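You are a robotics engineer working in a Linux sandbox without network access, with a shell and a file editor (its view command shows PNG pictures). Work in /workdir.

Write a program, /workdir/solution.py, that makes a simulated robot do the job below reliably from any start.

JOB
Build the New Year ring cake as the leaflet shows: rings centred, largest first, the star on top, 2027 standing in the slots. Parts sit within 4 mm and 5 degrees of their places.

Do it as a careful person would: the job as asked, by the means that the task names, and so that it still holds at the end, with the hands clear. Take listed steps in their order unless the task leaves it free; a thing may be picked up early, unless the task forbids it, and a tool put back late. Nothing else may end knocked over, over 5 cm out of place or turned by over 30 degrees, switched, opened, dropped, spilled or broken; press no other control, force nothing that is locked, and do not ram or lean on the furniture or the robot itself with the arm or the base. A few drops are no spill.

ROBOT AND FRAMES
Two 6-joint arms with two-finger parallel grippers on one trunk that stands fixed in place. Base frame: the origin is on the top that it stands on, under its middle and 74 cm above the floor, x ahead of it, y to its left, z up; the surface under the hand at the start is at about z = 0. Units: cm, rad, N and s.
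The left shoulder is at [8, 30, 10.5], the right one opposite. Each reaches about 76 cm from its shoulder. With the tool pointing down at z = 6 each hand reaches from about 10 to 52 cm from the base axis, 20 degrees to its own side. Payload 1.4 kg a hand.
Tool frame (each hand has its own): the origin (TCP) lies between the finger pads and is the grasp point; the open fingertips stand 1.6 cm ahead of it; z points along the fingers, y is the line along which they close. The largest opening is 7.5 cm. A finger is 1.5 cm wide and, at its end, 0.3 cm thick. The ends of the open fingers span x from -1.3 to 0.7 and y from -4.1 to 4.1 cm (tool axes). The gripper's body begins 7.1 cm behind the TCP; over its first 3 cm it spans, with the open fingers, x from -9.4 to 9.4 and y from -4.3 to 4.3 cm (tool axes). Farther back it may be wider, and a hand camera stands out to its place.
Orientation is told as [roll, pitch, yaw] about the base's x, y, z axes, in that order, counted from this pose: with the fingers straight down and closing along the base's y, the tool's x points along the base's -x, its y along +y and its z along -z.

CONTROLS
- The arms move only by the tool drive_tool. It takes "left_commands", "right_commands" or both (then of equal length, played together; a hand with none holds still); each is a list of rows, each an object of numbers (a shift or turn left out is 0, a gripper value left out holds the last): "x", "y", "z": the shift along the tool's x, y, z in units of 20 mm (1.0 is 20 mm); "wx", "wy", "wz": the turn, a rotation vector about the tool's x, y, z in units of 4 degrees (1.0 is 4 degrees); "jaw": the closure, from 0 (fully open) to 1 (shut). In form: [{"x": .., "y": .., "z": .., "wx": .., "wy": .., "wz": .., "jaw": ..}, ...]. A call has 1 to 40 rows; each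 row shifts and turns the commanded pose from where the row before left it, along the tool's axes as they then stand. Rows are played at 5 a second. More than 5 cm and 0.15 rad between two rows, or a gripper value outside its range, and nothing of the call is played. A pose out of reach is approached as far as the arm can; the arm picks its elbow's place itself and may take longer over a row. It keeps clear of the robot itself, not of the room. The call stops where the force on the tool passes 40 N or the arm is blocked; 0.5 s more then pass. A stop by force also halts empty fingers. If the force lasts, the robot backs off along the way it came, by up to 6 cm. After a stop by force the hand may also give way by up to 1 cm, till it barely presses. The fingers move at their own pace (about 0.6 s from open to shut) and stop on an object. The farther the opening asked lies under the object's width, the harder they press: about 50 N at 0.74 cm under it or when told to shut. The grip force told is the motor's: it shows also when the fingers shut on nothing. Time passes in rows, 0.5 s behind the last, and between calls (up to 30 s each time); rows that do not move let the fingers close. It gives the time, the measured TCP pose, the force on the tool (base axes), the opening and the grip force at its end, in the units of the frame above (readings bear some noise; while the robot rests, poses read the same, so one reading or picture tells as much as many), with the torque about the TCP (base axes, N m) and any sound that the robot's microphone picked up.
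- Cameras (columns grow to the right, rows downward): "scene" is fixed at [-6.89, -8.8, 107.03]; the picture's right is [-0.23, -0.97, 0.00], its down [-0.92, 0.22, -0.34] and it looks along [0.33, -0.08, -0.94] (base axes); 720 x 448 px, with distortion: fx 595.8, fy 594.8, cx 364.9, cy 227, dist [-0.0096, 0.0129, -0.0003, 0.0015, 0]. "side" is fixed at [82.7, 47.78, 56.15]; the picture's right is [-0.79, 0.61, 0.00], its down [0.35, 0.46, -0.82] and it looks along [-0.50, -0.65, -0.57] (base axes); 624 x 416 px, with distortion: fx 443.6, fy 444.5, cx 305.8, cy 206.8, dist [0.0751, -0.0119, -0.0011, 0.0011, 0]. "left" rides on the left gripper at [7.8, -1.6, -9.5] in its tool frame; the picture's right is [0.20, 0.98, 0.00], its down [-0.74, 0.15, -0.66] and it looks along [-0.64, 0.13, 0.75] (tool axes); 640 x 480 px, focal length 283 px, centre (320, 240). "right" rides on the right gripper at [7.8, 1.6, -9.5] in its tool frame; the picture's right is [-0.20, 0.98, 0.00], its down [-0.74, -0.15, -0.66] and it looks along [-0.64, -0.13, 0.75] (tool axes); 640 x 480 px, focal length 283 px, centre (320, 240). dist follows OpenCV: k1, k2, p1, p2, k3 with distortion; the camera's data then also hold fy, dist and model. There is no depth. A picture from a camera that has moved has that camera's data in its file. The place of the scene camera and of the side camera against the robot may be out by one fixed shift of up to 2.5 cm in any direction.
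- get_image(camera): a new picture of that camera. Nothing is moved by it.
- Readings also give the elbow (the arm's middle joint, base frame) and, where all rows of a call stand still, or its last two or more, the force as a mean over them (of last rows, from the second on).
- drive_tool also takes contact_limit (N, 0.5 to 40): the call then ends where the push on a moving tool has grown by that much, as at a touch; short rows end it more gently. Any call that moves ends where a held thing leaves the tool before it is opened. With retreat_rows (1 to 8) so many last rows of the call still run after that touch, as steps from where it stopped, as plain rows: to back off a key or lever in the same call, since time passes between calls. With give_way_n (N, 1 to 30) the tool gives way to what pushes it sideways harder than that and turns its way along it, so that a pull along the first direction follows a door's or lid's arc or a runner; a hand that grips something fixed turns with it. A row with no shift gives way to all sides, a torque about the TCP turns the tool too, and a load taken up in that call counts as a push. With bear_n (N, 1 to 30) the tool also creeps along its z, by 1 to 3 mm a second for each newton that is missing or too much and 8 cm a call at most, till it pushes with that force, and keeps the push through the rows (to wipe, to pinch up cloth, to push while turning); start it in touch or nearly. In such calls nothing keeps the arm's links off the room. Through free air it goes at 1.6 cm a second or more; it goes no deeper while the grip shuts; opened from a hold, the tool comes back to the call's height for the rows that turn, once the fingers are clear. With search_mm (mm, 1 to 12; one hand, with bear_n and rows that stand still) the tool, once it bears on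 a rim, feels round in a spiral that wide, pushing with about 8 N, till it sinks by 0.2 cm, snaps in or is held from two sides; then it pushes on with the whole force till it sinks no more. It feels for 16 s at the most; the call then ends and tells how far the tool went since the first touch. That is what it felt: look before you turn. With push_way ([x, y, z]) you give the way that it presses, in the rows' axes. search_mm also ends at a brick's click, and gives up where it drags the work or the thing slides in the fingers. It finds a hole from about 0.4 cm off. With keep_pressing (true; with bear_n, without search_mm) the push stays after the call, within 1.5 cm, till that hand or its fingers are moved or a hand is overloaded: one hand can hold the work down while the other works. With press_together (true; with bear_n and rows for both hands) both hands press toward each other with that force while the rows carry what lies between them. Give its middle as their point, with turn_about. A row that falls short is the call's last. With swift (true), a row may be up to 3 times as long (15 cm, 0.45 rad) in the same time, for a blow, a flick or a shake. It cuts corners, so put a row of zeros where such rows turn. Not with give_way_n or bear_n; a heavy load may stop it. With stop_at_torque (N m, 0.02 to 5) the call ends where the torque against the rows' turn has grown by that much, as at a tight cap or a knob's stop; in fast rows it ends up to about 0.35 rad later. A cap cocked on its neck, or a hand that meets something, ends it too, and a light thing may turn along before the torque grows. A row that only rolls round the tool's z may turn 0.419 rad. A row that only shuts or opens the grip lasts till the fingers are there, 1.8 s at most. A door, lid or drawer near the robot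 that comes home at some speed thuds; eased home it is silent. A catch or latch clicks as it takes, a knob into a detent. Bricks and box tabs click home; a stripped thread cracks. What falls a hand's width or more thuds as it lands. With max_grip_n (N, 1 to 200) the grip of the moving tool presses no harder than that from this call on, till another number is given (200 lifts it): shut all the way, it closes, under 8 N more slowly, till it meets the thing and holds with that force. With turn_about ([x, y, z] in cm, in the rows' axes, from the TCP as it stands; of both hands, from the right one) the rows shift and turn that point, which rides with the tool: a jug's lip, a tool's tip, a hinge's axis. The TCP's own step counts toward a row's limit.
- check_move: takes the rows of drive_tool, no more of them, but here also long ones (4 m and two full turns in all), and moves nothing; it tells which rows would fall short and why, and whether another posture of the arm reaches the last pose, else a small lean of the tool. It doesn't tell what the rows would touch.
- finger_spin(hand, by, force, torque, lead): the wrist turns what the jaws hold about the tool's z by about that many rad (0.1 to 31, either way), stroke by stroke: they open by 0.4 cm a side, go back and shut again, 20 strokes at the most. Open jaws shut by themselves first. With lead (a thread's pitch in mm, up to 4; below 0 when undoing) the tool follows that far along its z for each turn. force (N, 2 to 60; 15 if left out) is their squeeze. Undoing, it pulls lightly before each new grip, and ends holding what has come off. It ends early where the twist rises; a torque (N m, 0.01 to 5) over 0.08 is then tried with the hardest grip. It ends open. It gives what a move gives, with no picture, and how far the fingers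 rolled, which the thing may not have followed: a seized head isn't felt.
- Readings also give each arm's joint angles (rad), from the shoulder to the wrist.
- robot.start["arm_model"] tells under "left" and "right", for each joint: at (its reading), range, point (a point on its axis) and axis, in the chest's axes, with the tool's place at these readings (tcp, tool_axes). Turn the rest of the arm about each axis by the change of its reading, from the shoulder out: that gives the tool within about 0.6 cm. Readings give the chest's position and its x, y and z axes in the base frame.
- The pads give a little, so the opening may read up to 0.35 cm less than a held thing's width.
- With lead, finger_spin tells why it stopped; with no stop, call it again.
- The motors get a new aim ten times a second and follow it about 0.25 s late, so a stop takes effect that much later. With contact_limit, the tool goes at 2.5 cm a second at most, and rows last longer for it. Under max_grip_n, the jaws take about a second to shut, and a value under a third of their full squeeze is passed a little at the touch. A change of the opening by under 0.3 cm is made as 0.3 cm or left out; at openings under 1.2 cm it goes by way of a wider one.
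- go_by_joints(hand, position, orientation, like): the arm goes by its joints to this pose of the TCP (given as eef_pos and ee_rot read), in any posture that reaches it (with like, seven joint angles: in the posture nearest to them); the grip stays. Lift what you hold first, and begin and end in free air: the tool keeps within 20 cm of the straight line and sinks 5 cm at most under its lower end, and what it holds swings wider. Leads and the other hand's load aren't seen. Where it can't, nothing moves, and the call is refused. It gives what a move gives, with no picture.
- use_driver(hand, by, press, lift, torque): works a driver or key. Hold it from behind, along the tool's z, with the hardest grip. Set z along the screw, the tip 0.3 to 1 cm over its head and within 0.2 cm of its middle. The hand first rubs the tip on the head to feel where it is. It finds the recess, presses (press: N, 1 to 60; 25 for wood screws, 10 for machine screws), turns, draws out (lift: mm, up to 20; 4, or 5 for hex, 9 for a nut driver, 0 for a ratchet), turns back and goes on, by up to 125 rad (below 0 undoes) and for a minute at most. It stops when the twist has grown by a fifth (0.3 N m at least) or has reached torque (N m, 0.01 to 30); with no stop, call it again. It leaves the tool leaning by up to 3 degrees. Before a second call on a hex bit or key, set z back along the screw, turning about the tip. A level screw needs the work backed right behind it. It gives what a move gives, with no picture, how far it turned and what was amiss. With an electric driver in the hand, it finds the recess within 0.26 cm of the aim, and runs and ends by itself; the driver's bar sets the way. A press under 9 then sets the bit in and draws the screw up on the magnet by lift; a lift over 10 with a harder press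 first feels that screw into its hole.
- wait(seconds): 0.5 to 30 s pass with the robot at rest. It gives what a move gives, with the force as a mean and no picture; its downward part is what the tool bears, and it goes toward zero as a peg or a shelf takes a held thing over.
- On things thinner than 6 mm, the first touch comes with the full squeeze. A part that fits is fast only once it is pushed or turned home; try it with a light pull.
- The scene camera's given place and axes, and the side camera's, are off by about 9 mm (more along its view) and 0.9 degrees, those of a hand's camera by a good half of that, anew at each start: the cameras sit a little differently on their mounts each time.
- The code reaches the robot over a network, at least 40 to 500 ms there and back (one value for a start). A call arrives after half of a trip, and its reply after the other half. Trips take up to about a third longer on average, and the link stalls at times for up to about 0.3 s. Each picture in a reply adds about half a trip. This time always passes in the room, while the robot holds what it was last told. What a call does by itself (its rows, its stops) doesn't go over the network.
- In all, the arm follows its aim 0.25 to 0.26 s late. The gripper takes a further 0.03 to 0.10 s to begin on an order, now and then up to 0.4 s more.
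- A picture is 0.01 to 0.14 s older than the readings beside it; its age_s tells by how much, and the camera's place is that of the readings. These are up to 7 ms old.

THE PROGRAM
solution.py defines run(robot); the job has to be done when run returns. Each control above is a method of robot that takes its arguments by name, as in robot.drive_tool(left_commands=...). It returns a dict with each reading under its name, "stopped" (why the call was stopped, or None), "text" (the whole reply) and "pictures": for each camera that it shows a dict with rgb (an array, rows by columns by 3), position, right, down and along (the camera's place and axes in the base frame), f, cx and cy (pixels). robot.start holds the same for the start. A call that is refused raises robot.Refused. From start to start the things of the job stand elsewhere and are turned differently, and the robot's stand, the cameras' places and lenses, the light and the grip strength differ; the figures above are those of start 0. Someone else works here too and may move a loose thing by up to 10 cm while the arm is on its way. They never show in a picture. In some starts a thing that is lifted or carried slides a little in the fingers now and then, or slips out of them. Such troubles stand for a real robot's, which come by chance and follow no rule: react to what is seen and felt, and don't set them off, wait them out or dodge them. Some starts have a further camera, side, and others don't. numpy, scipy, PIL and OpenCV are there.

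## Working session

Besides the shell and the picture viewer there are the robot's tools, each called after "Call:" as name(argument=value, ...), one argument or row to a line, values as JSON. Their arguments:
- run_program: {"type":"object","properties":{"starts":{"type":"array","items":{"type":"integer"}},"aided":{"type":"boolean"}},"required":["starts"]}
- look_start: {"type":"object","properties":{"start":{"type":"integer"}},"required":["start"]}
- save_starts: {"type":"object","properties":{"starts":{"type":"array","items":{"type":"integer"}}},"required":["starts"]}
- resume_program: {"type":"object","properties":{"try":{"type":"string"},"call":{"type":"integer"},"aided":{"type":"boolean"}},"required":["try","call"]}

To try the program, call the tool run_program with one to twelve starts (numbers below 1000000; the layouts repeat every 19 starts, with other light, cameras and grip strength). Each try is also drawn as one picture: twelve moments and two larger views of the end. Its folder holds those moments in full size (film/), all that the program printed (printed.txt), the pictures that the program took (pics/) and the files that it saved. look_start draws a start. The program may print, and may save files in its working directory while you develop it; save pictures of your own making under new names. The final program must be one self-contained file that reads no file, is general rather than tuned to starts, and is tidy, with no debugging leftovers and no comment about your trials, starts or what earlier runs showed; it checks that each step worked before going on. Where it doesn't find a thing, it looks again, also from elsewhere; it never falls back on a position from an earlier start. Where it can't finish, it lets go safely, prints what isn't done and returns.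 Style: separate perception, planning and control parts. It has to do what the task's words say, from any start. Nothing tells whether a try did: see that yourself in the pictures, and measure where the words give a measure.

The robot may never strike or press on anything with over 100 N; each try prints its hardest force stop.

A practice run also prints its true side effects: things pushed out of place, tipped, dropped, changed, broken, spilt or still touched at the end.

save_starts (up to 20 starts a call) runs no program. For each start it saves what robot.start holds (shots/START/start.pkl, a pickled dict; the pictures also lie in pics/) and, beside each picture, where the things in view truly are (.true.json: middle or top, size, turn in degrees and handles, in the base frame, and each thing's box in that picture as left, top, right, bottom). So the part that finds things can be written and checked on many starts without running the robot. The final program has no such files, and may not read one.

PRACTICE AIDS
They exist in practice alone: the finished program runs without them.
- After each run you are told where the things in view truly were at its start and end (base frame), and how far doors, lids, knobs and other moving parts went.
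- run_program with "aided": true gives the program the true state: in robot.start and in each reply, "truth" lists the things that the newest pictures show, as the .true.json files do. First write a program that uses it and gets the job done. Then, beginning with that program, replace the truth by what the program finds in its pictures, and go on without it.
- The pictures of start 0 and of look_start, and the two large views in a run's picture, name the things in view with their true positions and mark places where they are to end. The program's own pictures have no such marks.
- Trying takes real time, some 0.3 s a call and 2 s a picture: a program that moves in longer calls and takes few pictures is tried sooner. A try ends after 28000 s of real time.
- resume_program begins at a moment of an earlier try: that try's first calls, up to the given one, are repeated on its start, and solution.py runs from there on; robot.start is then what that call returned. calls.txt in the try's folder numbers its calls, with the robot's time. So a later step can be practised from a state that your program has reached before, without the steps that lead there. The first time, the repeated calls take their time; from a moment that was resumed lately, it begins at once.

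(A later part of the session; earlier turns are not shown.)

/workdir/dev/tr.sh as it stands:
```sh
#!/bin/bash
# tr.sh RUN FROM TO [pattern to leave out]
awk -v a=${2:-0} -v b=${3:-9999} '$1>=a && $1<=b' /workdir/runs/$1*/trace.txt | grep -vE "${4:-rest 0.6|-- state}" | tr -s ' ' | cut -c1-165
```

View /workdir/v/a.png

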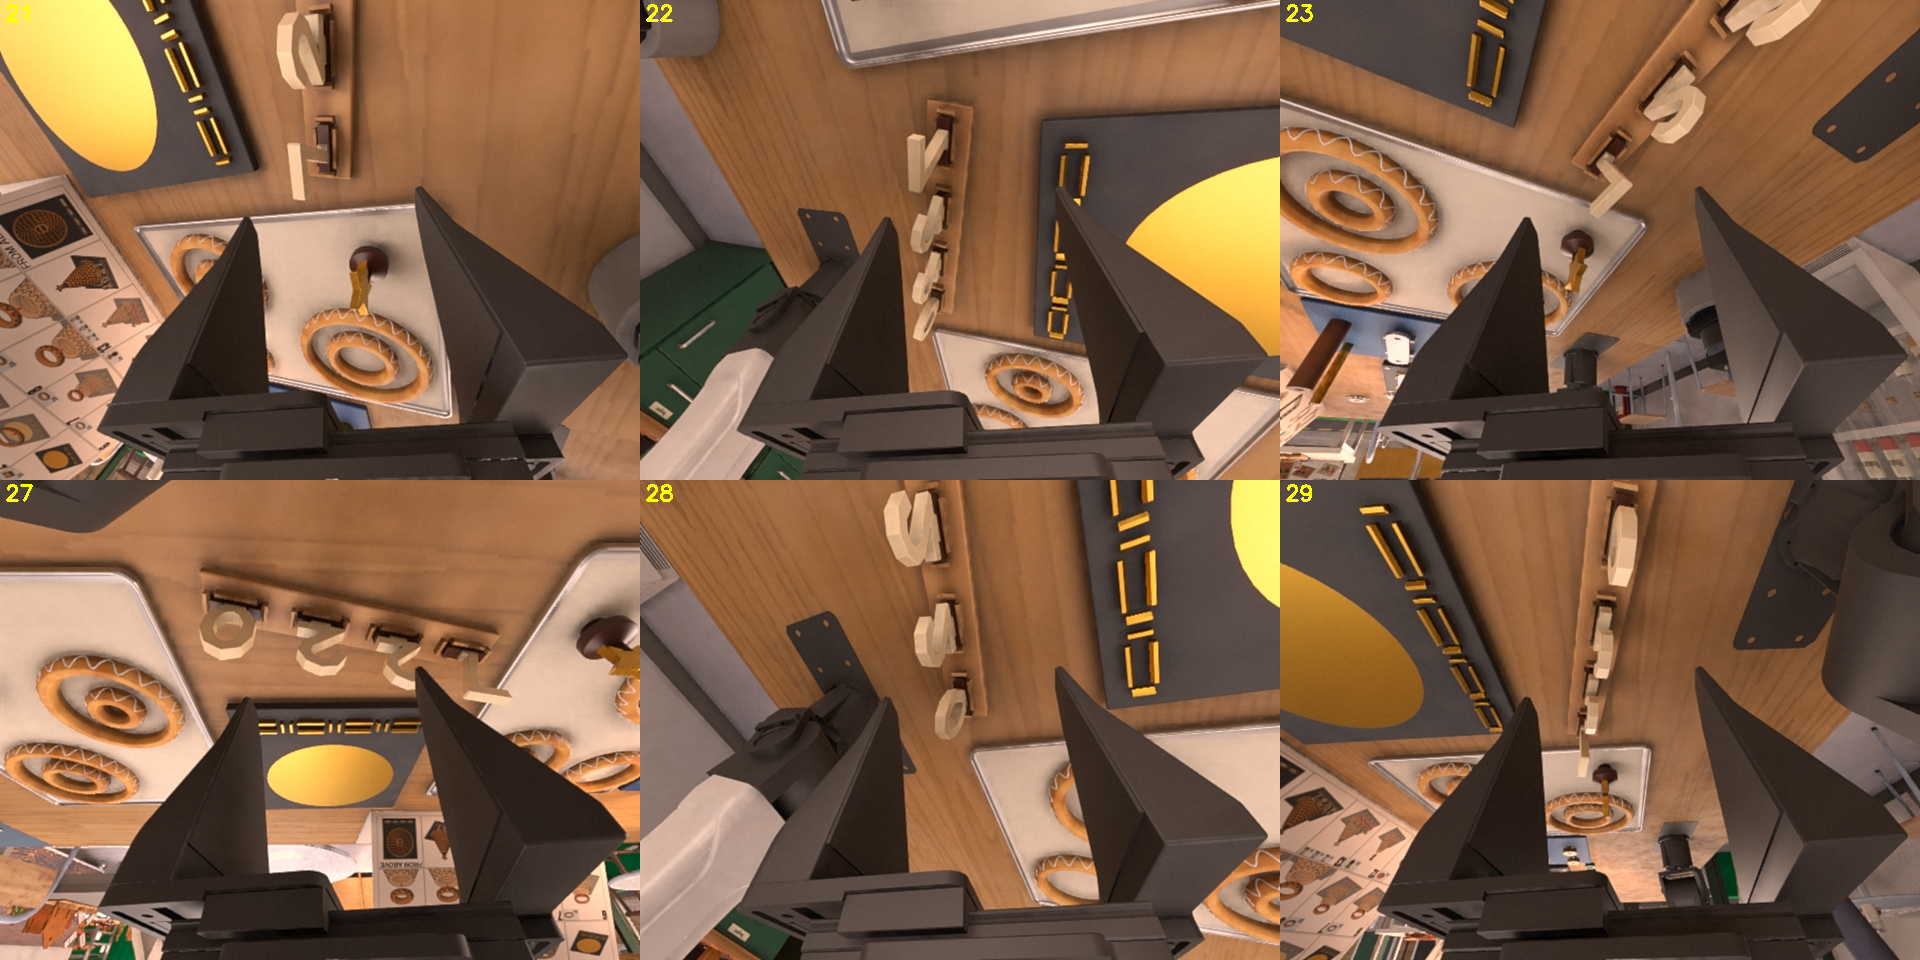

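```bash
cd /workdir; cat src/46_solid.py; sed -n 1,200p src/40_view.py
```

```text
# ======================================================================================
# Perception: the star and the figures
# ======================================================================================

NOTHING, CREAM, CHOCOLATE, GOLD, CREASE = range(5)


def slab(corners, thickness):
    """The corners of an upright plate, from (right, up) pairs as seen from its front."""
    return np.array([(x, -right, up) for right, up in corners
                     for x in (-thickness / 2, thickness / 2)])


def stroke(one_side, other_side, thickness=0.8):
    pairs = list(zip(one_side, other_side))
    return [slab([*a, *b], thickness) for a, b in zip(pairs, pairs[1:])]


def bar(left, right, bottom, top, thickness=0.8):
    return slab(itertools.product((left, right), (bottom, top)), thickness)


def turned(*profile):
    """The corners of a round body, from (radius, height) pairs."""
    return np.vstack([circle(20) * radius + height * UP for radius, height in profile])


def star_pieces():
    rim = circle(10)[:, [1, 0]] * np.tile([[2.26], [1.02]], (5, 1)) + (0, 4.56)
    points = [slab([(0, 4.56), rim[k - 1], rim[k], rim[k + 1]], 0.68) for k in range(0, 10, 2)]
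    stand = [turned((0.93, 0.0), (0.93, 1.0)), turned((1.7, 1.0), (1.7, 1.9), (0.4, 2.5)),
             turned((0.45, 2.4), (0.45, 3.6))]
    return [(piece, GOLD) for piece in points] + [(piece, CHOCOLATE) for piece in stand]


def figure_pieces(digit):
    if digit == "0":
        right, up = np.sin(np.arange(11) * np.pi / 5), np.cos(np.arange(11) * np.pi / 5)
        strokes = stroke(zip(1.72 * right, 3.16 + 2.62 * up), zip(0.85 * right, 3.16 + 1.68 * up))
        strokes.append(bar(-0.73, 0.73, 0.78, 1.25))
    elif digit == "2":
        strokes = stroke([(-1.7, 4.27), (-1.02, 5.41), (0.04, 5.75), (1.08, 5.33), (1.58, 4.36),
                          (1.28, 3.35), (-0.82, 1.12)],
                         [(-1.01, 3.88), (-0.48, 4.74), (0, 4.91), (0.46, 4.74), (0.75, 4.32),
                          (0.61, 3.83), (-1.72, 1.52)])
        strokes += [bar(-1.72, 1.64, 1.1, 1.88), bar(-0.73, 0.73, 0.78, 1.25)]
    else:
        strokes = stroke([(1.72, 5.65), (-0.13, 0.92)], [(0.87, 5.72), (-0.98, 0.92)])
        strokes += [bar(-1.71, 1.7, 5.04, 5.82), bar(-0.6, 0.35, 0.78, 1.2)]
    return [(piece, CREAM) for piece in strokes] + [(bar(-1.71, 1.71, 0, 0.8, 0.82), CHOCOLATE)]


class SolidModel:
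    """The edges and creases of a body that is made of convex pieces."""

    roughness = 0.5

    def __init__(self, pieces, lowest=0.0, step=0.25):
        self.pieces = [corners for corners, _ in pieces]
        planes, samples = [], []
        for corners, material in pieces:
            hull = ConvexHull(corners)
            planes.append(np.unique(hull.equations.round(5), axis=0))
            normals = hull.equations[:, :3]
            for (face, corner), other in np.ndenumerate(hull.neighbors):
                if face < other and normals[face] @ normals[other] < 0.9999:
                    start, end = hull.points[np.delete(hull.simplices[face], corner)]
                    count = int(np.ceil(length(end - start) / step))
                    inward = -unit(normals[face] + normals[other])
                    samples.append((Outline.line(start, end, inward, count, 0.0, material),
                                    np.tile(normals[[face, other]], (count, 1, 1))))
        edges = Outline.join([edge for edge, _ in samples])
        high = edges.points[:, 2] >= lowest
        self.all_edges = edges[high]
        self.normals = np.vstack([normals for _, normals in samples])[high]
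        sizes = [len(piece) for piece in planes]
        self.planes, self.firsts = np.vstack(planes), np.cumsum([0] + sizes[:-1])
        self.materials = np.repeat([material for _, material in pieces], sizes)

    def first_hit(self, eye, points):
        """On the rays through the points: the first face's normal and material, and how far
        before the point it lies."""
        slope = unit(points - eye) @ self.planes[:, :3].T + 1e-12
        crossing = -(self.planes @ np.r_[eye, 1]) / slope
        enters = np.maximum.reduceat(np.where(slope < 0, crossing, 0), self.firsts, 1)
        leaves = np.minimum.reduceat(np.where(slope > 0, crossing, np.inf), self.firsts, 1)
        depth = np.where(enters < leaves, enters, 1e6).min(1)
        face = np.abs(crossing - depth[:, None]).argmin(1)
        looks = np.c_[self.planes[face, :3], self.materials[face]] * (depth < 1e6)[:, None]
        return looks, length(points - eye) - depth

    def outline(self, eye):
        facing = (self.normals * (eye - self.all_edges.points)[:, None]).sum(-1) > 0
        sharp = (self.normals[:, 0] * self.normals[:, 1]).sum(1) < 0.6
        rim = self.all_edges[facing.any(1) & (sharp | ~facing.all(1))]
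        rim = rim[self.first_hit(eye, rim.points)[1] < 0.05]
        across = unit(np.cross(rim.along, eye - rim.points))
        rim.inward = across * np.where((across * rim.inward).sum(1) < 0, -1, 1)[:, None]
        deeper, inner, outer, farther = (self.first_hit(eye, rim.points + depth * rim.inward)[0]
                                         for depth in (0.14, 0.03, -0.03, -0.14))
        crease = inner[:, 3] == outer[:, 3]
        clear = ((inner[:, 3] == rim.kind) & (length(inner - outer) > 0.9)
                 & (length(outer - farther) < 0.9) & (~crease | (length(inner - deeper) < 0.9)))
        rim.kind = np.where(crease, CREASE, rim.kind)
        return rim[clear]

    def edges(self, view, pose, outline, pixels, normals, reach):
        """The nearest clear changes of colour that run along the outline; but none if what
        should be cream is as red as wood."""
        levels = scan(view, view.levels, pixels, normals, reach, 1)
        change = length(levels[:, 4:] - levels[:, :-4])
        nearness = 1 - 0.3 * np.linspace(-1, 1, change.shape[1]) ** 2
        offsets, clarity = find_peaks(change / (change + 0.2) * nearness)
        offsets = centred(view, pixels, normals, offsets)
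        found = pixels + normals * offsets[:, None]
        across, along = (length(np.diff(scan(view, view.levels, found, way, 0, 1)[:, ::4], axis=1))
                         for way in (normals, normals[:, ::-1] * (1, -1)))
        redness = view.nearest(view.hue, found + 2 * normals)[outline.kind == CREAM, 0]
        wooden = reach <= 2 and (redness > 0.15).sum() > len(redness) / 2
        return offsets, (clarity > 0.27) & (across > 1.7 * along)[:, 0] & (not wooden)

    def score(self, view, outline, poses, roughly=False):
        score = 0.5 * edge_match(view, outline, poses, roughly)
        for kind, image in ((CREAM, view.blue), (CHOCOLATE, view.cocoa), (GOLD, view.golden)):
            if (chosen := outline.kind == kind).any():
                score += chosen.mean() * contrast(view, image, outline[chosen], poses,
                                                  0.32 if roughly else 0.18, (-0.5, 0.5))
        return score

    def seek(self, view, place, spread):
        return best_of(fit_outline(view, self, place, spread, (4, 3, 2, 2), values)
                       for values in search([view], self, place, spread, 3))


# ======================================================================================
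# Perception: pictures and the fitting of outlines
# ======================================================================================

DOUGH_HUE = np.array([0.34, 0.62])


def blurred(image, sigma=0.7):
    return cv2.GaussianBlur(image.astype(np.float32), (0, 0), sigma)


class View:
    """A picture, its camera's pose in the world, the pixels that the hand hides, and spheres
    (x, y, z, radius) that stand for other things that may be in the way."""

    def __init__(self, picture, pose):
        self.rgb = picture["rgb"].astype(np.float32)
        self.pose = pose
        self.focal = np.array([picture["f"], picture.get("fy", picture["f"])])
        self.centre = np.array([picture["cx"], picture["cy"]]) - 0.5
        self.distortion = picture.get("dist", [0.0, 0.0])
        self.hidden = np.ones(self.rgb.shape[:2], np.uint8)
        self.hidden[4:-4, 4:-4] = 0
        self.blockers = np.zeros((0, 4))

    @property
    def eye(self):
        return origin(self.pose)

    def moved(self, correction=np.eye(4)):
        """A copy with a corrected pose, in which more can be hidden."""
        view = copy.copy(self)
        view.pose, view.hidden = correction @ self.pose, self.hidden.copy()
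        return view

    def among(self, parts):
        """A copy in which these parts hide what lies behind them."""
        view = copy.copy(self)
        view.blockers = np.vstack([self.blockers] + [part.body(part.pose) for part in parts])
        return view

    def unblocked(self, points):
        rays, centres = points - self.eye, self.blockers[:, :3] - self.eye
        depths = unit(rays) @ centres.T
        pierced = length(centres) ** 2 - depths ** 2 < self.blockers[:, 3] ** 2
        return ~(pierced & (depths < length(rays)[:, None] - 0.5)).any(1)

    @cached_property
    def colour(self):
        return blurred(self.rgb, 0.5)

    @cached_property
    def warmth(self):
        """Red against blue, free of shading: high on cake and gold, low on slate and trays."""
        red, blue = self.rgb[..., 0], self.rgb[..., 2]
        return blurred((red - blue) / (red + blue + 20))

    @cached_property
    def slate(self):
        """1 on what is dark and cold."""
        return np.clip(1.5 - self.warmth / 0.06, 0, 1) * np.clip(3.5 - self.brightness / 0.2, 0, 1)

    @cached_property
    def glow(self):
        """Red less blue in linear light, in which a blurred edge keeps its place."""
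        linear = (self.rgb / 255) ** 2.2
        return blurred(linear[..., 0] - linear[..., 2])

    @cached_property
    def hue(self):
        """Red against green and green against blue, as logarithms."""
        levels = np.log(blurred(self.rgb) + 6)
        return levels[..., :2] - levels[..., 1:]

    @cached_property
    def levels(self):
        return np.log(blurred(self.rgb, 0.6) + 25)

    @cached_property
    def dough(self):
        """About 1 on the rings, half that on gold and wood, and 0 on grey and in deep shade."""
        tint = np.clip((self.hue / DOUGH_HUE).min(2), 0, 1.2)
        lit = np.percentile(self.brightness[tint >= np.percentile(tint, 90)], 70)
        return tint * np.clip(2 * self.brightness / lit - 0.5, 0, 1)

    @cached_property
    def blue(self):
        return np.log(blurred(self.rgb[..., 2], 0.6) + 20)

    @cached_property
    def cocoa(self):
        """High on what is dark and reddish."""
        return self.hue @ np.float32([0.8, -0.3]) - 0.4 * np.log(blurred(self.rgb[..., 1]) + 20)

    @cached_property
    def golden(self):
        return self.hue[..., 1] - 0.5 * self.hue[..., 0]

    @cached_property
    def icing(self):
        """High on and near thin white lines."""
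        lines = cv2.morphologyEx(self.blue, cv2.MORPH_TOPHAT, np.ones((7, 7), np.uint8))
        return blurred(np.clip(lines / 0.3, 0, 1), 2.0)

    @cached_property
    def brightness(self):
        return blurred(self.rgb.max(2) / 255, 0.6)

    @cached_property
    def edge_maps(self):
        """For eight directions, how clearly an edge across them is near: finely and roughly."""
        slopes = np.stack([cv2.Sobel(self.levels, -1, *order) / 4 for order in ((1, 0), (0, 1))], -1)
        size = length(slopes.reshape(*slopes.shape[:2], 6)) + 1e-6
        alignments = length(np.swapaxes(slopes @ np.float32(circle(16)[:8, :2].T), 2, 3))
        edges = (alignments / size[..., None]) ** 8 * np.clip(size / 0.15 - 0.4, 0, 1)[..., None]
        maps = np.array([blurred(cv2.dilate(edges, np.ones((width, width))), 0.5 * width + 0.5)
                         for width in (1, 3)])
        return maps - 0.7 * maps.mean(-1, keepdims=True)

    def pixels(self, points):
        local = apply(inverse(self.pose), points)
        flat = local[..., :2] / np.maximum(local[..., 2:], 0.5)
        if self.distortion[0]:
            square = np.minimum((flat ** 2).sum(-1, keepdims=True), 1.5)
            flat = flat * (1 + self.distortion[0] * square + self.distortion[1] * square ** 2)
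        return flat * self.focal + self.centre

    def indices(self, pixels):
        rows, columns = self.hidden.shape
        return (np.clip(pixels[..., 1] + 0.5, 0, rows - 1).astype(int),
                np.clip(pixels[..., 0] + 0.5, 0, columns - 1).astype(int))

    def nearest(self, image, pixels):
        return image[self.indices(pixels)]

    def sample(self, image, pixels):
        return cv2.remap(image, pixels.astype(np.float32), None, cv2.INTER_LINEAR,
                         borderMode=cv2.BORDER_REPLICATE)

    def shows(self, pixels):
        return self.nearest(self.hidden, pixels) == 0

    def hide(self, points, border=3):
        """Marks the pixels that a convex body with these corners covers."""
        hull = cv2.convexHull(np.clip(self.pixels(points), -3000, 3000).round().astype(np.int32))
        cv2.fillPoly(self.hidden, [hull], 1)
        cv2.polylines(self.hidden, [hull], True, 1, 2 * border + 1)

    def hide_hand(self, tool, opening):
        for sign, names in itertools.product((-1, 1), (
                ("tip", "nail", "knee", "heel", "back"),
                ("knee", "shoulder", "back", "root", "far root", "far shoulder"))):
            corners = np.array([FINGER[name] for name in names])
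            self.hide(apply(tool, (corners + (0, opening / 2, 0)) * (1, sign, 1)))
        self.hide(apply(tool, np.stack(grid((-8.8, 0.0), (-6.5, 6.5), (-12.0, -5.4)), -1)))


@dataclass
class Outline:
    """Points on a thing's edges, the edges' directions, the way inward and each edge's kind."""

    points: np.ndarray
    along: np.ndarray
    inward: np.ndarray
    kind: np.ndarray = 0

    def __post_init__(self):
        self.kind = np.broadcast_to(self.kind, len(self.points))

    @staticmethod
    def line(start, end, inward, count, trim=0.1, kind=0):
        start, end = np.array(start, float), np.array(end, float)
        shares = trim + (1 - 2 * trim) * (np.arange(count) + 0.5) / count
        return Outline(start + np.outer(shares, end - start),
                       np.tile(unit(end - start), (count, 1)), np.tile(inward, (count, 1)), kind)

    @staticmethod
    def join(pieces):
        return Outline(*map(np.concatenate, zip(*(vars(piece).values() for piece in pieces))))

    def __getitem__(self, chosen):
        return Outline(*(values[chosen] for values in vars(self).values()))

    def thinned(self, count):
        return self[np.linspace(0, len(self.points) - 1, min(count, len(self.points))).astype(int)]

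    def seen_in(self, view, pose):
        """The pixels of the points, and unit normals there that point inward."""
        pixels = view.pixels(apply(pose, self.points))
        along = unit(view.pixels(apply(pose, self.points + 0.01 * self.along)) - pixels)
        inward = view.pixels(apply(pose, self.points + 0.01 * self.inward)) - pixels
        normals = along[:, ::-1] * (1, -1)
        return pixels, normals * np.where((normals * inward).sum(1) < 0, -1, 1)[:, None]


def outline_in(view, model, pose):
    """What the view shows of a model's outline."""
    outline = model.outline(apply(np.linalg.inv(pose), view.eye))
    points = apply(pose, outline.points)
    return outline[view.shows(view.pixels(points)) & view.unblocked(points)]
```

```bash
cd /workdir; dev/tr.sh 054_start313 200 1500 'rest |-- state|seat|lowered|stacked|tip |look_at|recognise' | cut -c1-138 | head -120
```

```text
 214 #30 held 0.78 1.38/3 [ 0.12 0.03 -0.09 0.01 -0.03 -0.03 0.93] err [0.81 0.21 0.7 ] T2/0 
 223 #31 held 0.86 1.38/2 [-0.18 0.05 -0.38 -0.14 0.15 -0.01 0.93] err [0.68 0.12 1.43] T74/75 
 233 !! Trouble: the right arm was stopped: stopped in row 12 (right hand): the held thing left the tool; the commanded pose is now the me
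 243 found the 16.0 cm ring [47.32 0.78 1.89] Y27 err [0.19 0.08 0.29] T5/5
 243 the 16.0 cm ring right cost 2.8 width 1.5 pitch -0.5 [47.32 0.78 1.89] -> [ 45.85 -20.5 1.2 ]
 266 #36 held 0.87 1.28/3 [-0.1 -0.09 0.06 0.01 -0.02 0.05 0.93] err [0.02 0.53 0.38] T5/5 
 274 #37 held 0.90 1.22/3 [-0.21 -0.09 0.04 -0.02 0.14 0.05 0.9 ] err [0.23 0.26 0.91] T65/66 
 279 #38 held 0.95 1.22/2 [-0.21 -0.08 0.02 -0.03 0.14 0.05 0.9 ] err [0.19 0.17 0.5 ] T66/67 OFF [-2.4 -3.57] z-2.9 T67 Y267
 287 #39 held 0.95 1.22/2 [-0.18 -0.08 -0.12 -0.01 0.01 0.06 0.9 ] err [ 0.28 0.71 -0.14] T0/1 OFF [-0.2 -0.27] z0.0 T1 Y-68
 291 #40 held 0.95 1.22/2 [-0.18 -0.08 -0.16 -0. 0.01 0.06 0.9 ] err [ 0.31 0.64 -0.01] T0/0 OFF [ 0.1 -0.17] z0.0 T0 Y-68
 297 judged [ 0.11 -0.15 0. ] board 0.88/98
 297 the 14.8 cm ring right cost 3.4 width 1.5 pitch -0.5 [ 53.38 -55.62 0.4 ] -> [ 45.85 -20.5 2.6 ]
 315 #44 held 0.78 1.44/3 [-0.01 0.01 0.06 -0.02 -0. -0.03 0.95] err [-0.59 -0.64 -0.07] T1/0 
 324 #45 held 0.91 1.38/2 [ 0.07 0. -0.11 -0.04 0. -0.02 0.91] err [-0.61 -0.53 0.84] T68/67 
 330 #46 held 0.77 1.38/3 [ 0.07 0. -0.14 -0.07 0.01 -0.02 0.91] err [ 0.25 -0.46 0.53] T66/67 OFF [-3.8 4.13] z-1.7 T67 Y91
 338 #47 held 0.76 1.28/4 [ 0.15 0.03 -0.29 -0.02 -0.02 -0.01 0.89] err [ 0.51 -0.74 -0.3 ] T0/0 OFF [-1.3 1.23] z0.1 T0 Y66
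 346 #48 held 0.82 1.25/3 [ 0.03 0.05 -0.41 -0.03 0. 0. 0.87] err [ 0.45 -0.78 -0.23] T1/1 OFF [-0.1 -0.17] z-0.1 T1 Y67
 349 #49 held 0.80 1.25/3 [ 0.03 0.05 -0.42 -0.04 -0. 0.01 0.87] err [ 0.42 -0.63 -0.3 ] T1/1 OFF [-0.1 -0.17] z-0.1 T1 Y66
 353 #50 held 0.81 1.25/4 [ 0.03 0.06 -0.46 -0.04 -0. 0.01 0.88] err [ 0.45 -0.63 -0.33] T2/1 OFF [-0.2 -0.07] z-0.1 T1 Y67
 355 #51 held 0.81 1.25/4 [ 0.03 0.05 -0.5 -0.03 -0. 0.02 0.88] err [ 0.42 -0.5 -0.32] T1/1 OFF [-0.2 -0.07] z0.1 T1 Y67
 359 ** MOVED almond ring16.0 [45.6, -21.4, 1.9] -160.0 -> [45.2, -21.1, 1.9] -164.0 tilt 0
 361 judged [-0.69 -1.51 0. ] board 1.00/68
 389 inspected #56 16.0:0.32 14.8:1.67
 389 the 14.8 cm ring right cost 1.1 width 1.5 pitch -0.2 [ 45.1 -21.99 2.6 ] -> [ 45.85 -20.5 2.6 ]
 422 #59 held 0.91 1.41/3 [ 0.07 -0.05 -0.19 0.01 -0. 0. 0.94] err [ 0.18 0.11 -0.09] T0/0 OFF [-0.7 -1.37] z0.0 T0 Y85
 430 #60 held 0.83 1.22/2 [ 0.43 -0.1 -0.18 -0.08 -0.15 -0.02 0.91] err [0.23 0.14 0.44] T69/70 OFF [-4.7 -3.57] z-2.4 T70 Y67
 433 #61 held 0.88 1.25/2 [ 0.47 -0.1 -0.23 -0.14 -0.16 -0.02 0.91] err [0.31 0.27 0.4 ] T68/69 OFF [-4.1 -3.47] z-2.6 T69 Y60
 441 #62 held 0.84 1.22/3 [ 0.42 -0.1 -0.44 0.01 0.01 -0.03 0.9 ] err [ 0.32 0.45 -0.19] T0/1 OFF [-1.1 -0.97] z0.0 T1 Y80
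 449 !! Trouble: the right arm was stopped: stopped in row 5 (right hand): the held thing left the tool; the commanded pose is now the mea
 479 inspected #66 16.0:LOST 14.8:LOST
 492 found the 14.8 cm ring [ 45.6 -20.54 2.61] Y-26 err [-0.05 -0.17 0.01] T0/0
 516 inspected #70 16.0:0.37 14.8:0.22
 516 the 13.6 cm ring right cost 2.5 width 1.5 pitch -0.4 [45.91 2.6 0.4 ] -> [ 45.85 -20.5 4. ]
 540 #73 held 0.88 1.38/4 [ 0.06 -0.06 0.06 -0.01 0.01 0.01 0.89] err [-0.11 0.7 0.44] T0/0 
 549 #74 held 0.92 1.38/2 [ 0.06 -0.06 -0. 0.02 -0. 0.02 0.9 ] err [0.06 0.26 0.95] T65/65 
 554 #75 held 0.89 1.38/3 [ 0.06 -0.05 0. 0.01 -0. 0.02 0.89] err [0.02 0.16 0.48] T65/66 OFF [-1.9 -4.77] z-1.8 T66 Y-62
 562 #76 held 0.80 1.38/2 [ 0.03 -0.05 -0.13 0. 0.01 0.03 0.89] err [ 0.13 0.7 -0.13] T0/0 OFF [-0.8 -1.77] z0.0 T0 Y-38
 569 #77 held 0.90 1.38/2 [ 0.03 -0.06 -0.14 -0. 0.01 0.03 0.89] err [0.14 0.67 0.02] T0/0 OFF [-0.1 0.03] z-0.1 T0 Y-37
 574 #78 held 0.92 1.38/2 [ 0.01 -0.04 -0.3 -0.03 0.02 0.03 0.9 ] err [ 0.24 0.49 -0.16] T2/1 OFF [-0.1 0.13] z0.1 T1 Y-38
 576 #79 held 0.94 1.34/2 [ 0.03 -0.04 -0.27 -0.05 0.01 0.02 0.91] err [ 0.07 0.35 -0.14] T2/2 OFF [-0.1 0.13] z-0.2 T2 Y-38
 582 judged [-0.09 0.1 0. ] board 1.00/78
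 593 inspected #82 16.0:0.37 14.8:0.38 13.6:0.12
 593 the 12.4 cm ring right cost 1.2 width 1.5 pitch -0.1 [ 38.45 -44.89 0.4 ] -> [ 45.85 -20.5 5.4 ]
 615 #85 held 0.89 1.44/3 [-0.04 -0.04 0.14 0.01 0.02 0.02 0.91] err [-0.02 0.14 -0.2 ] T1/0 
 623 #86 held 0.90 1.41/2 [-0.04 -0.04 0. 0. 0. 0. 0.91] err [-0. 0.08 0.29] T60/62 
 628 #87 held 0.85 1.41/2 [-0.03 -0.05 0.04 0. -0.01 -0.01 0.91] err [-0.03 0.47 0.24] T60/60 OFF [-1.5 -4.37] z-1.1 T60 Y63
 635 #88 held 0.85 1.41/2 [-0.03 -0.05 -0.1 0. 0. -0.02 0.9 ] err [ 0.04 0.59 -0.14] T0/0 OFF [-0.6 -1.07] z0.0 T0 Y51
 642 #89 held 0.87 1.41/2 [-0.03 -0.06 -0.22 -0. -0.01 -0.04 0.9 ] err [ 0.06 0.54 -0.07] T0/1 OFF [0.2 0.23] z-0.2 T1 Y50
 647 #90 held 0.66 1.41/3 [-0.04 -0.01 -0.16 -0.01 0.01 -0.04 0.91] err [0.01 0.52 0.46] T0/4 OFF [0. 0.03] z-0.5 T4 Y52
 652 #91 held 0.64 1.34/3 [-0.04 0.01 -0.17 0. 0.02 -0.04 0.9 ] err [0.02 0.53 0.19] T1/3 OFF [0. 0.03] z-0.3 T3 Y52
 658 judged [0.04 0.07 0. ] board 1.00/87
 688 inspected #96 16.0:0.46 14.8:0.38 13.6:0.34 12.4:0.07
 688 the 12.4 cm ring right cost 10.4 width 1.5 pitch -0.1 [ 45.9 -20.45 5.4 ] -> [ 38.02 -45.22 0.3 ]
 725 #99 held 0.83 1.34/3 [ 0.19 0.01 0.06 -0. -0.02 -0. 0.88] err [ 0.41 -0.57 -0.12] T0/0 
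 733 #100 held 0.86 1.34/4 [ 0.11 0. 0.01 -0.01 0.06 -0.01 0.87] err [ 0.15 -0.44 0.79] T61/62 
 739 #101 held 0.89 1.34/4 [ 0.11 0.01 0.01 -0.01 0.06 -0.01 0.87] err [-0.31 -0.7 0.6 ] T60/61 OFF [ -9.5 -21.87] z-5.0 T61 Y34
 746 #102 held 0.91 1.34/3 [ 0.12 0.01 -0. -0. 0.01 -0.01 0.87] err [-0.21 -0.87 -0.14] T0/0 OFF [ -7.8 -24.37] z-5.0 T0 Y33
 753 #103 held 0.92 1.34/4 [ 0.12 0. -0.01 -0.02 0.01 -0.01 0.88] err [-0.2 -0.86 -0.23] T1/1 OFF [ -7.6 -24.27] z-5.0 T1 Y33
 758 #104 held 0.92 1.34/3 [ 0.12 -0. -0.02 -0.01 0.01 -0.01 0.88] err [-0.24 -0.85 -0.19] T0/0 OFF [ -7.7 -24.27] z-5.0 T0 Y33
 763 #105 held 0.91 1.34/3 [ 0.12 -0. -0.02 -0.02 0. -0.01 0.88] err [-0.21 -0.8 -0.21] T0/0 OFF [ -7.6 -24.37] z-5.0 T0 Y33
 766 #106 held 0.92 1.34/3 [ 0.12 0. -0.04 -0.01 0.01 -0.01 0.88] err [-0.11 -0.85 -0.12] T0/0 OFF [ -7.6 -24.37] z-5.0 T0 Y33
 772 judged [ -7.87 -24.83 -5.07] board 1.00/62
 783 inspected #109 16.0:0.38 14.8:0.39 13.6:0.19
 783 the 13.6 cm ring right cost 12.7 width 1.5 pitch -0.4 [ 46.01 -20.42 4. ] -> [45.92 2.87 0.76]
 814 #112 held 0.92 1.38/2 [ 0.06 -0.03 -0.15 0. 0.01 0.02 0.91] err [ 0.12 0.32 -0.09] T0/0 
 825 !! Trouble: the right arm was stopped: stopped in row 16 (right hand): the held thing left the tool; the commanded pose is now the me
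 852 inspected #116 16.0:0.19 14.8:0.52 13.6:LOST
 865 found the 13.6 cm ring [ 46.36 -19.06 3.83] Y156 err [ 0.03 -0.2 -0.17] T0/0
 888 inspected #120 16.0:0.18 14.8:0.52 13.6:1.63
 888 the 13.6 cm ring right cost 13.5 width 1.5 pitch -0.4 [ 46.33 -18.94 3.83] -> [45.92 2.87 0.76]
 913 #123 held 0.84 1.34/2 [ 0.35 -0.01 -0.36 0. -0. 0.01 0.93] err [-0.01 0.35 -0.02] T0/0 
 922 !! Trouble: the right arm was stopped: stopped in row 7 (right hand): the held thing left the tool; the commanded pose is now the mea
 930 inspected #125 16.0:0.23 14.8:0.54 13.6:LOST
 943 found the 13.6 cm ring [ 45.94 -18.75 4.05] Y-172 err [-0.19 0.01 0.05] T0/0
 967 inspected #129 16.0:0.25 14.8:0.51 13.6:1.72
 967 the 13.6 cm ring right cost 13.0 width 1.5 pitch -0.4 [ 46.15 -18.8 4.05] -> [45.92 2.87 0.76]
 995 #132 held 0.88 1.22/3 [ 0.05 -0.07 -0.39 0. 0.01 -0. 0.9 ] err [ 0.35 0.32 -0.05] T0/0 
1006 !! Trouble: the right arm was stopped: stopped in row 22 (right hand): the held thing left the tool; the commanded pose is now the me
1017 inspected #134 16.0:0.15 14.8:0.55 13.6:LOST
1029 found the 13.6 cm ring [ 47.8 -16.62 3.68] Y132 err [-0.09 -0.06 -0.07] T20/23
1071 inspected #140 16.0:0.24 14.8:0.55 13.6:4.64
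1071 the 13.6 cm ring right cost 13.3 width 1.5 pitch -0.6 [ 47.89 -16.63 3.59] -> [45.92 2.87 0.76]
1098 #143 held 0.79 1.25/2 [-0.03 -0.09 -0.25 0.01 0.05 -0. 0.92] err [-0.14 0.21 -0.13] T20/21 
1107 #144 held 0.86 1.25/3 [-0.16 -0.11 -0.34 -0.19 0.42 0.02 0.89] err [0.08 0.22 0.64] T71/71 
1113 #145 held 0.89 1.25/1 [-0.24 -0.1 -0.67 -0.39 0.35 0.05 0.88] err [-0.08 0.8 0.95] T76/74 OFF [ 1.2 20.63] z-5.1 T74 Y-58
1124 !! Trouble: the right arm was stopped: stopped in row 16 (right hand): the held thing left the tool; the commanded pose is now the me
1133 found the 13.6 cm ring [45.87 2.75 1.05] Y-97 err [0.19 0.08 0.65] T4/0
1133 the 14.8 cm ring right cost 1.2 width 1.5 pitch 0.1 [ 45.31 -20.61 2.61] -> [ 45.85 -20.5 2.6 ]
1165 #150 held 0.88 1.18/3 [ 0.66 -0.06 -0.43 0.02 0.01 0.03 0.87] err [ 0.74 -0.01 -0.04] T0/0 OFF [-0.4 0.43] z0.0 T0 Y77
1165 #151 held 0.86 1.18/3 [ 0.66 -0.07 -0.43 0.02 0.01 0.03 0.87] err [ 0.66 -0.01 -0.04] T0/0 OFF [-0.3 0.43] z0.0 T0 Y77
1173 #152 held 0.87 1.18/3 [ 0.67 -0.08 -0.45 0.01 0. 0.02 0.87] err [ 0.7 -0.13 -0. ] T0/0 OFF [0. 0.23] z0.0 T0 Y77
1177 #153 held 0.61 1.18/3 [ 0.67 -0.09 -0.45 0.02 0.02 0.01 0.85] err [ 0.82 -0.12 0.44] T1/5 OFF [0.1 0.03] z-0.5 T5 Y78
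1182 #154 held 0.88 1.18/3 [ 0.67 -0.09 -0.46 -0. 0.01 0.01 0.86] err [0.73 0.03 0.1 ] T0/1 OFF [ 0. -0.07] z-0.1 T1 Y78
1185 #155 held 0.60 1.18/3 [ 0.67 -0.09 -0.53 -0.03 0.01 0.01 0.87] err [ 0.66 0.1 -0.04] T1/3 OFF [ 0. -0.07] z-0.4 T3 Y78
1191 judged [ 0.08 -0.09 0. ] board 0.96/132
1203 inspected #158 16.0:0.37 14.8:0.10
1203 the 13.6 cm ring right cost 2.6 width 1.5 pitch -0.4 [45.87 2.75 1.05] -> [ 45.85 -20.5 4. ]
1225 #161 held 0.85 1.44/2 [ 0.26 -0.08 0.05 -0. 0. 0.02 0.93] err [0.05 0.45 0.45] T0/0 
1233 #162 held 0.95 1.34/3 [ 0.25 -0.07 -0.01 -0. 0.03 0.04 0.91] err [0.1 0.25 0.82] T65/65 
1239 #163 held 0.87 1.34/3 [ 0.25 -0.05 -0. 0. 0.03 0.04 0.9 ] err [0.06 0.19 0.29] T65/66 OFF [-1.7 -4.77] z-0.9 T66 Y263
1246 #164 held 0.88 1.34/3 [ 0.24 -0.06 -0.05 -0.01 0.02 0.04 0.9 ] err [ 0.17 0.61 -0.14] T0/1 OFF [-0.5 -1.47] z-0.1 T1 Y271
1254 #165 held 0.94 1.34/3 [ 0.3 -0.06 -0.13 -0.05 -0. 0.05 0.89] err [ 0.21 0.57 -0.03] T2/3 OFF [-0.2 0.13] z-0.3 T3 Y271
1258 #166 held 0.93 1.34/3 [ 0.29 -0.06 -0.15 -0.04 0. 0.05 0.89] err [ 0.2 0.54 -0.1 ] T2/3 OFF [-0.1 0.13] z-0.3 T3 Y271
1263 #167 held 0.92 1.34/3 [ 0.3 -0.05 -0.14 -0.03 0. 0.05 0.89] err [ 0.23 0.42 -0.06] T1/2 OFF [-0.2 0.13] z-0.2 T2 Y271
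1266 #168 held 0.92 1.34/3 [ 0.29 -0.06 -0.16 -0.04 -0. 0.05 0.89] err [ 0.27 0.41 -0.02] T2/3 OFF [-0.2 0.13] z-0.3 T3 Y271
1272 judged [-0.16 0.14 0. ] board 1.00/77
1272 the 12.4 cm ring right cost 1.2 width 1.5 pitch -0.1 [ 37.98 -45.33 0.33] -> [ 45.85 -20.5 5.4 ]
1289 #172 held 0.86 1.41/3 [-0.02 -0.01 0.16 -0. 0.01 -0.02 0.91] err [-0.3 -0.64 -0.2 ] T0/0 
1297 #173 held 0.92 1.41/2 [-0.02 -0.02 0.08 0.01 0.03 -0.01 0.91] err [-0.28 -0.41 0.45] T59/60 
1303 #174 held 0.84 1.41/3 [-0.03 -0.02 0.06 0.01 0.03 -0.01 0.9 ] err [ 0.23 -0.38 0.51] T60/61 OFF [-3.8 2.63] z0.4 T61 Y62
1310 #175 held 0.73 1.41/2 [ 0.01 -0.01 -0. -0.03 0.01 0. 0.91] err [ 0.38 -0.58 -0.15] T1/2 OFF [-1.1 1.13] z-0.1 T2 Y61
1317 #176 held 0.76 1.41/2 [ 0. 0.02 -0.06 -0.01 -0.01 0.01 0.91] err [ 0.26 -0.56 -0.14] T0/0 OFF [-0.2 0.03] z0.0 T0 Y60
1322 #177 held 0.79 1.41/2 [ 0. 0.01 -0.05 -0.02 -0.01 0. 0.91] err [ 0.3 -0.53 -0.1 ] T1/1 OFF [-0.1 0.03] z0.0 T1 Y60
1327 #178 held 0.77 1.41/2 [ 0. 0.01 -0.08 -0.01 -0.01 0.01 0.91] err [ 0.3 -0.52 -0.02] T0/0 OFF [-0.1 0.03] z0.0 T0 Y61
1331 #179 held 0.81 1.41/2 [ 0.07 0.02 -0.16 -0.08 -0.01 0.02 0.9 ] err [ 0.36 -0.49 -0.11] T4/5 OFF [0.1 0.13] z-0.5 T5 Y60
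1337 judged [ 0.2 -0.03 0. ] board 1.00/65
1348 inspected #182 16.0:0.35 14.8:0.13 13.6:0.16 12.4:0.21
1348 the 11.2 cm ring right cost 1.2 width 1.5 pitch -0.2 [ 34.95 -60.11 0.4 ] -> [ 45.85 -20.5 6.8 ]
1367 !! Trouble: the 11.2 cm ring is not where it was
1377 found the 11.2 cm ring [ 40.14 -56.96 0.44] Y175 err [-0.53 -0.45 0.04] T0/0
```

```bash
cd /workdir; dev/tr.sh 054_start322 480 1000 'rest |-- state|seat|lowered|stacked|tip |look_at|recognise' | cut -c1-138 | head -60
```

```text
 482 #71 held 0.92 1.46/3 [ 0.03 -0.04 0.07 -0. 0.02 0.03 0.94] err [-0.09 -0.11 -0.09] T1/0 
 489 #72 held 0.92 1.31/3 [-0.08 -0.07 -0.05 0. 0.05 0.02 0.88] err [ 0.21 -0.21 0.49] T50/50 
 496 #73 held 0.83 1.31/3 [-0.01 -0.06 0.02 0.01 0.03 0.01 0.86] err [0.31 0.6 0.43] T51/51 OFF [-2.7 -2.6] z-0.6 T51 Y62
 502 #74 held 0.88 1.31/4 [-0. -0.07 0.04 -0. 0.02 0.01 0.85] err [ 0.59 0.64 -0.15] T1/1 OFF [-1.3 -1. ] z0.0 T1 Y69
 508 #75 held 0.86 1.31/4 [-0. -0.07 0.05 -0.01 0.01 0. 0.85] err [ 0.61 0.5 -0.12] T0/0 OFF [-0.1 0.1] z0.4 T0 Y69
 512 #76 held 0.89 1.31/4 [-0. -0.07 0.08 -0.01 0.01 0. 0.84] err [ 0.65 0.53 -0.04] T0/0 OFF [-0.2 0. ] z0.4 T0 Y70
 517 #77 held 0.91 1.31/4 [-0. -0.07 0.09 -0.01 0.01 0. 0.84] err [ 0.63 0.5 -0.08] T0/0 OFF [-0.2 0. ] z0.3 T0 Y69
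 521 #78 held 0.89 1.31/4 [-0. -0.07 0.1 -0. 0.01 0. 0.84] err [0.68 0.41 0.06] T0/0 OFF [-0.2 0. ] z0.1 T0 Y69
 526 judged [-0.18 -0.01 0. ] board 1.00/80
 526 the 10.0 cm ring right cost 5.0 width 1.5 pitch -0.7 [50.12 14.94 0.4 ] -> [ 46.49 -21.45 8.2 ]
 549 #82 held 0.89 1.39/3 [-0.11 -0.06 -0.03 -0.01 0.02 0.02 0.92] err [0.49 0.42 0.59] T1/0 
 555 #83 held 0.88 1.38/3 [-0.19 -0.05 -0.39 -0.19 0.11 0.03 0.9 ] err [0.71 0.56 0.84] T48/47 
 563 !! Trouble: the right arm was stopped: stopped in row 5 (right hand): the held thing left the tool; the commanded pose is now the mea
 577 found the 10.0 cm ring [49.95 15.25 1.05] Y0 err [0.43 0.08 0.65] T0/0
 577 the 10.0 cm ring right cost 8.0 width 1.5 pitch -0.7 [49.95 15.25 1.05] -> [ 46.49 -21.45 8.2 ]
 598 #88 held 0.92 1.41/3 [-0.05 -0.05 -0.01 -0.01 0.01 0.03 0.93] err [0.45 0.33 0.47] T1/1 
 605 #89 held 0.91 1.26/3 [-0.33 -0.08 -0.57 -0.2 0.16 0.04 0.87] err [0.48 0.5 0.9 ] T49/49 
 611 #90 held 0.73 1.24/2 [-0.06 -0.06 -0.77 -0.42 0.09 0.05 0.87] err [0.12 0.37 0.27] T49/49 OFF [-0.6 -1.8] z-2.2 T49 Y-52
 615 ** MOVED almond ring11.2 [45.5, -20.8, 7.5] -20.0 -> [45.5, -21.3, 7.5] -21.0 tilt 0
 619 !! Trouble: the right arm was stopped: stopped in row 8 (right hand): the held thing left the tool; the commanded pose is now the mea
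 646 inspected #94 16.0:0.33 14.8:0.20 13.6:0.22 12.4:0.06 11.2:LOST 10.0:LOST
 659 found the 10.0 cm ring [ 46.2 -21.16 8.06] Y-127 err [ 0.11 0.19 -0.14] T0/0
 701 inspected #100 16.0:0.33 14.8:0.21 13.6:0.22 12.4:0.07 11.2:0.56 10.0:0.44
 701 the 10.0 cm ring right cost 9.3 width 1.5 pitch -0.2 [ 46.08 -21.28 8.06] -> [ 40.99 -57.46 0.4 ]
 731 #103 held 0.79 1.45/2 [-0.04 -0.06 0.07 0. -0.01 0.01 0.9 ] err [0.19 0.27 0.13] T0/0 
 736 ** MOVED almond ring11.2 [45.5, -21.3, 7.5] -21.0 -> [45.2, -21.3, 7.5] -21.0 tilt 0
 738 #104 held 0.77 1.17/4 [ 0.46 -0.08 -0.38 -0.4 -0.21 0.06 0.83] err [0.25 0.56 0.37] T60/59 
 747 !! Trouble: the right arm was stopped: stopped in row 11 (right hand): the held thing left the tool; the commanded pose is now the me
 783 inspected #108 16.0:0.33 14.8:0.19 13.6:0.22 12.4:0.07 11.2:0.69
 796 found the 10.0 cm ring [ 48.39 -33.56 1.47] Y16 err [-0.04 -0.12 0.14] T16/16
 796 the 11.2 cm ring right cost 0.9 width 1.5 pitch -0.1 [ 45.87 -21.74 6.8 ] -> [ 46.49 -21.45 6.8 ]
 823 #113 held 0.83 1.39/2 [ 0.17 0.02 -0.1 -0. -0. -0. 0.9 ] err [ 0.48 -0.45 -0.01] T0/0 OFF [-0.5 0. ] z0.0 T0 Y66
 823 #114 held 0.82 1.39/2 [ 0.18 0.02 -0.1 -0. -0. -0. 0.9 ] err [ 0.49 -0.44 -0.01] T0/0 OFF [-0.5 0. ] z0.0 T0 Y66
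 830 #115 held 0.83 1.39/1 [ 0.16 0.03 -0.11 -0.03 -0.01 0. 0.9 ] err [ 0.44 -0.35 -0.02] T1/1 OFF [-0.4 0. ] z-0.1 T1 Y67
 834 #116 held 0.81 1.39/2 [ 0.16 0.03 -0.09 -0.03 -0.01 -0. 0.91] err [ 0.38 -0.4 0.05] T1/1 OFF [-0.2 0.1] z-0.1 T1 Y66
 836 #117 held 0.82 1.39/3 [ 0.16 0.03 -0.13 -0.05 0. 0. 0.89] err [ 0.46 -0.47 -0.09] T2/3 OFF [0. 0.1] z-0.3 T3 Y66
 841 judged [0.08 0.02 0. ] board 0.81/58
 841 the 10.0 cm ring right cost 0.7 width 1.5 pitch -0.2 [ 48.39 -33.56 1.47] -> [ 46.49 -21.45 8.2 ]
 860 #121 held 0.87 1.39/2 [ 0.06 -0.07 -0.08 -0.01 -0.01 0.01 0.89] err [ 0.06 0.31 -0.06] T17/17 
 866 #122 held 0.92 1.39/2 [ 0.04 -0.07 -0.18 0. 0.02 0.02 0.89] err [0.02 0.07 0.06] T38/39 
 871 #123 held 0.88 1.39/2 [ 0.04 -0.08 -0.19 0. 0.02 0.02 0.88] err [0.05 0.39 0.08] T36/38 OFF [-0.5 -2.1] z-0.1 T38 Y35
 876 #124 held 0.83 1.39/2 [ 0.04 -0.07 -0.18 -0.01 0.02 0.02 0.89] err [ 0.06 0.23 -0.21] T1/2 OFF [-0.3 -0.8] z0.1 T2 Y30
 882 #125 held 0.83 1.39/2 [ 0.03 -0.07 -0.18 -0.02 0.01 0.02 0.89] err [ 0.22 0.12 -0.07] T1/2 OFF [0. 0.4] z0.1 T2 Y30
 887 judged [0.09 0.38 0. ] board 1.00/77
 887 the 10.0 cm ring right cost 0.7 width 1.5 pitch -0.2 [ 46.58 -21.06 8.2 ] -> [ 46.49 -21.45 8.2 ]
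 906 #129 held 0.83 1.34/3 [ 0.21 0.05 -0.22 0. -0.02 -0.01 0.89] err [-0.13 0.36 -0.06] T1/1 OFF [ 0.7 -0.2] z-0.1 T1 Y26
 906 #130 held 0.83 1.34/3 [ 0.21 0.04 -0.21 0. -0.02 -0.01 0.88] err [-0.12 0.33 -0.05] T1/1 OFF [ 0.7 -0.2] z-0.2 T1 Y26
 912 #131 held 0.83 1.34/2 [ 0.2 0.02 -0.28 -0.04 -0. -0.02 0.88] err [-0.12 0.4 -0.07] T2/2 OFF [ 0.5 -0.9] z-0.1 T2 Y26
 917 judged [ 0.56 -0.83 0. ] board 1.00/77
 929 inspected #134 16.0:0.32 14.8:0.20 13.6:0.22 12.4:0.07 11.2:0.14 10.0:0.98
 929 the 10.0 cm ring right cost 0.7 width 1.5 pitch -0.2 [ 47.02 -22.27 8.2 ] -> [ 46.49 -21.45 8.2 ]
 957 !! Trouble: the 10.0 cm ring gives too much in the fingers
 996 inspected #140 16.0:0.38 14.8:0.20 13.6:0.21 12.4:0.06 11.2:0.21 10.0:LOST
```

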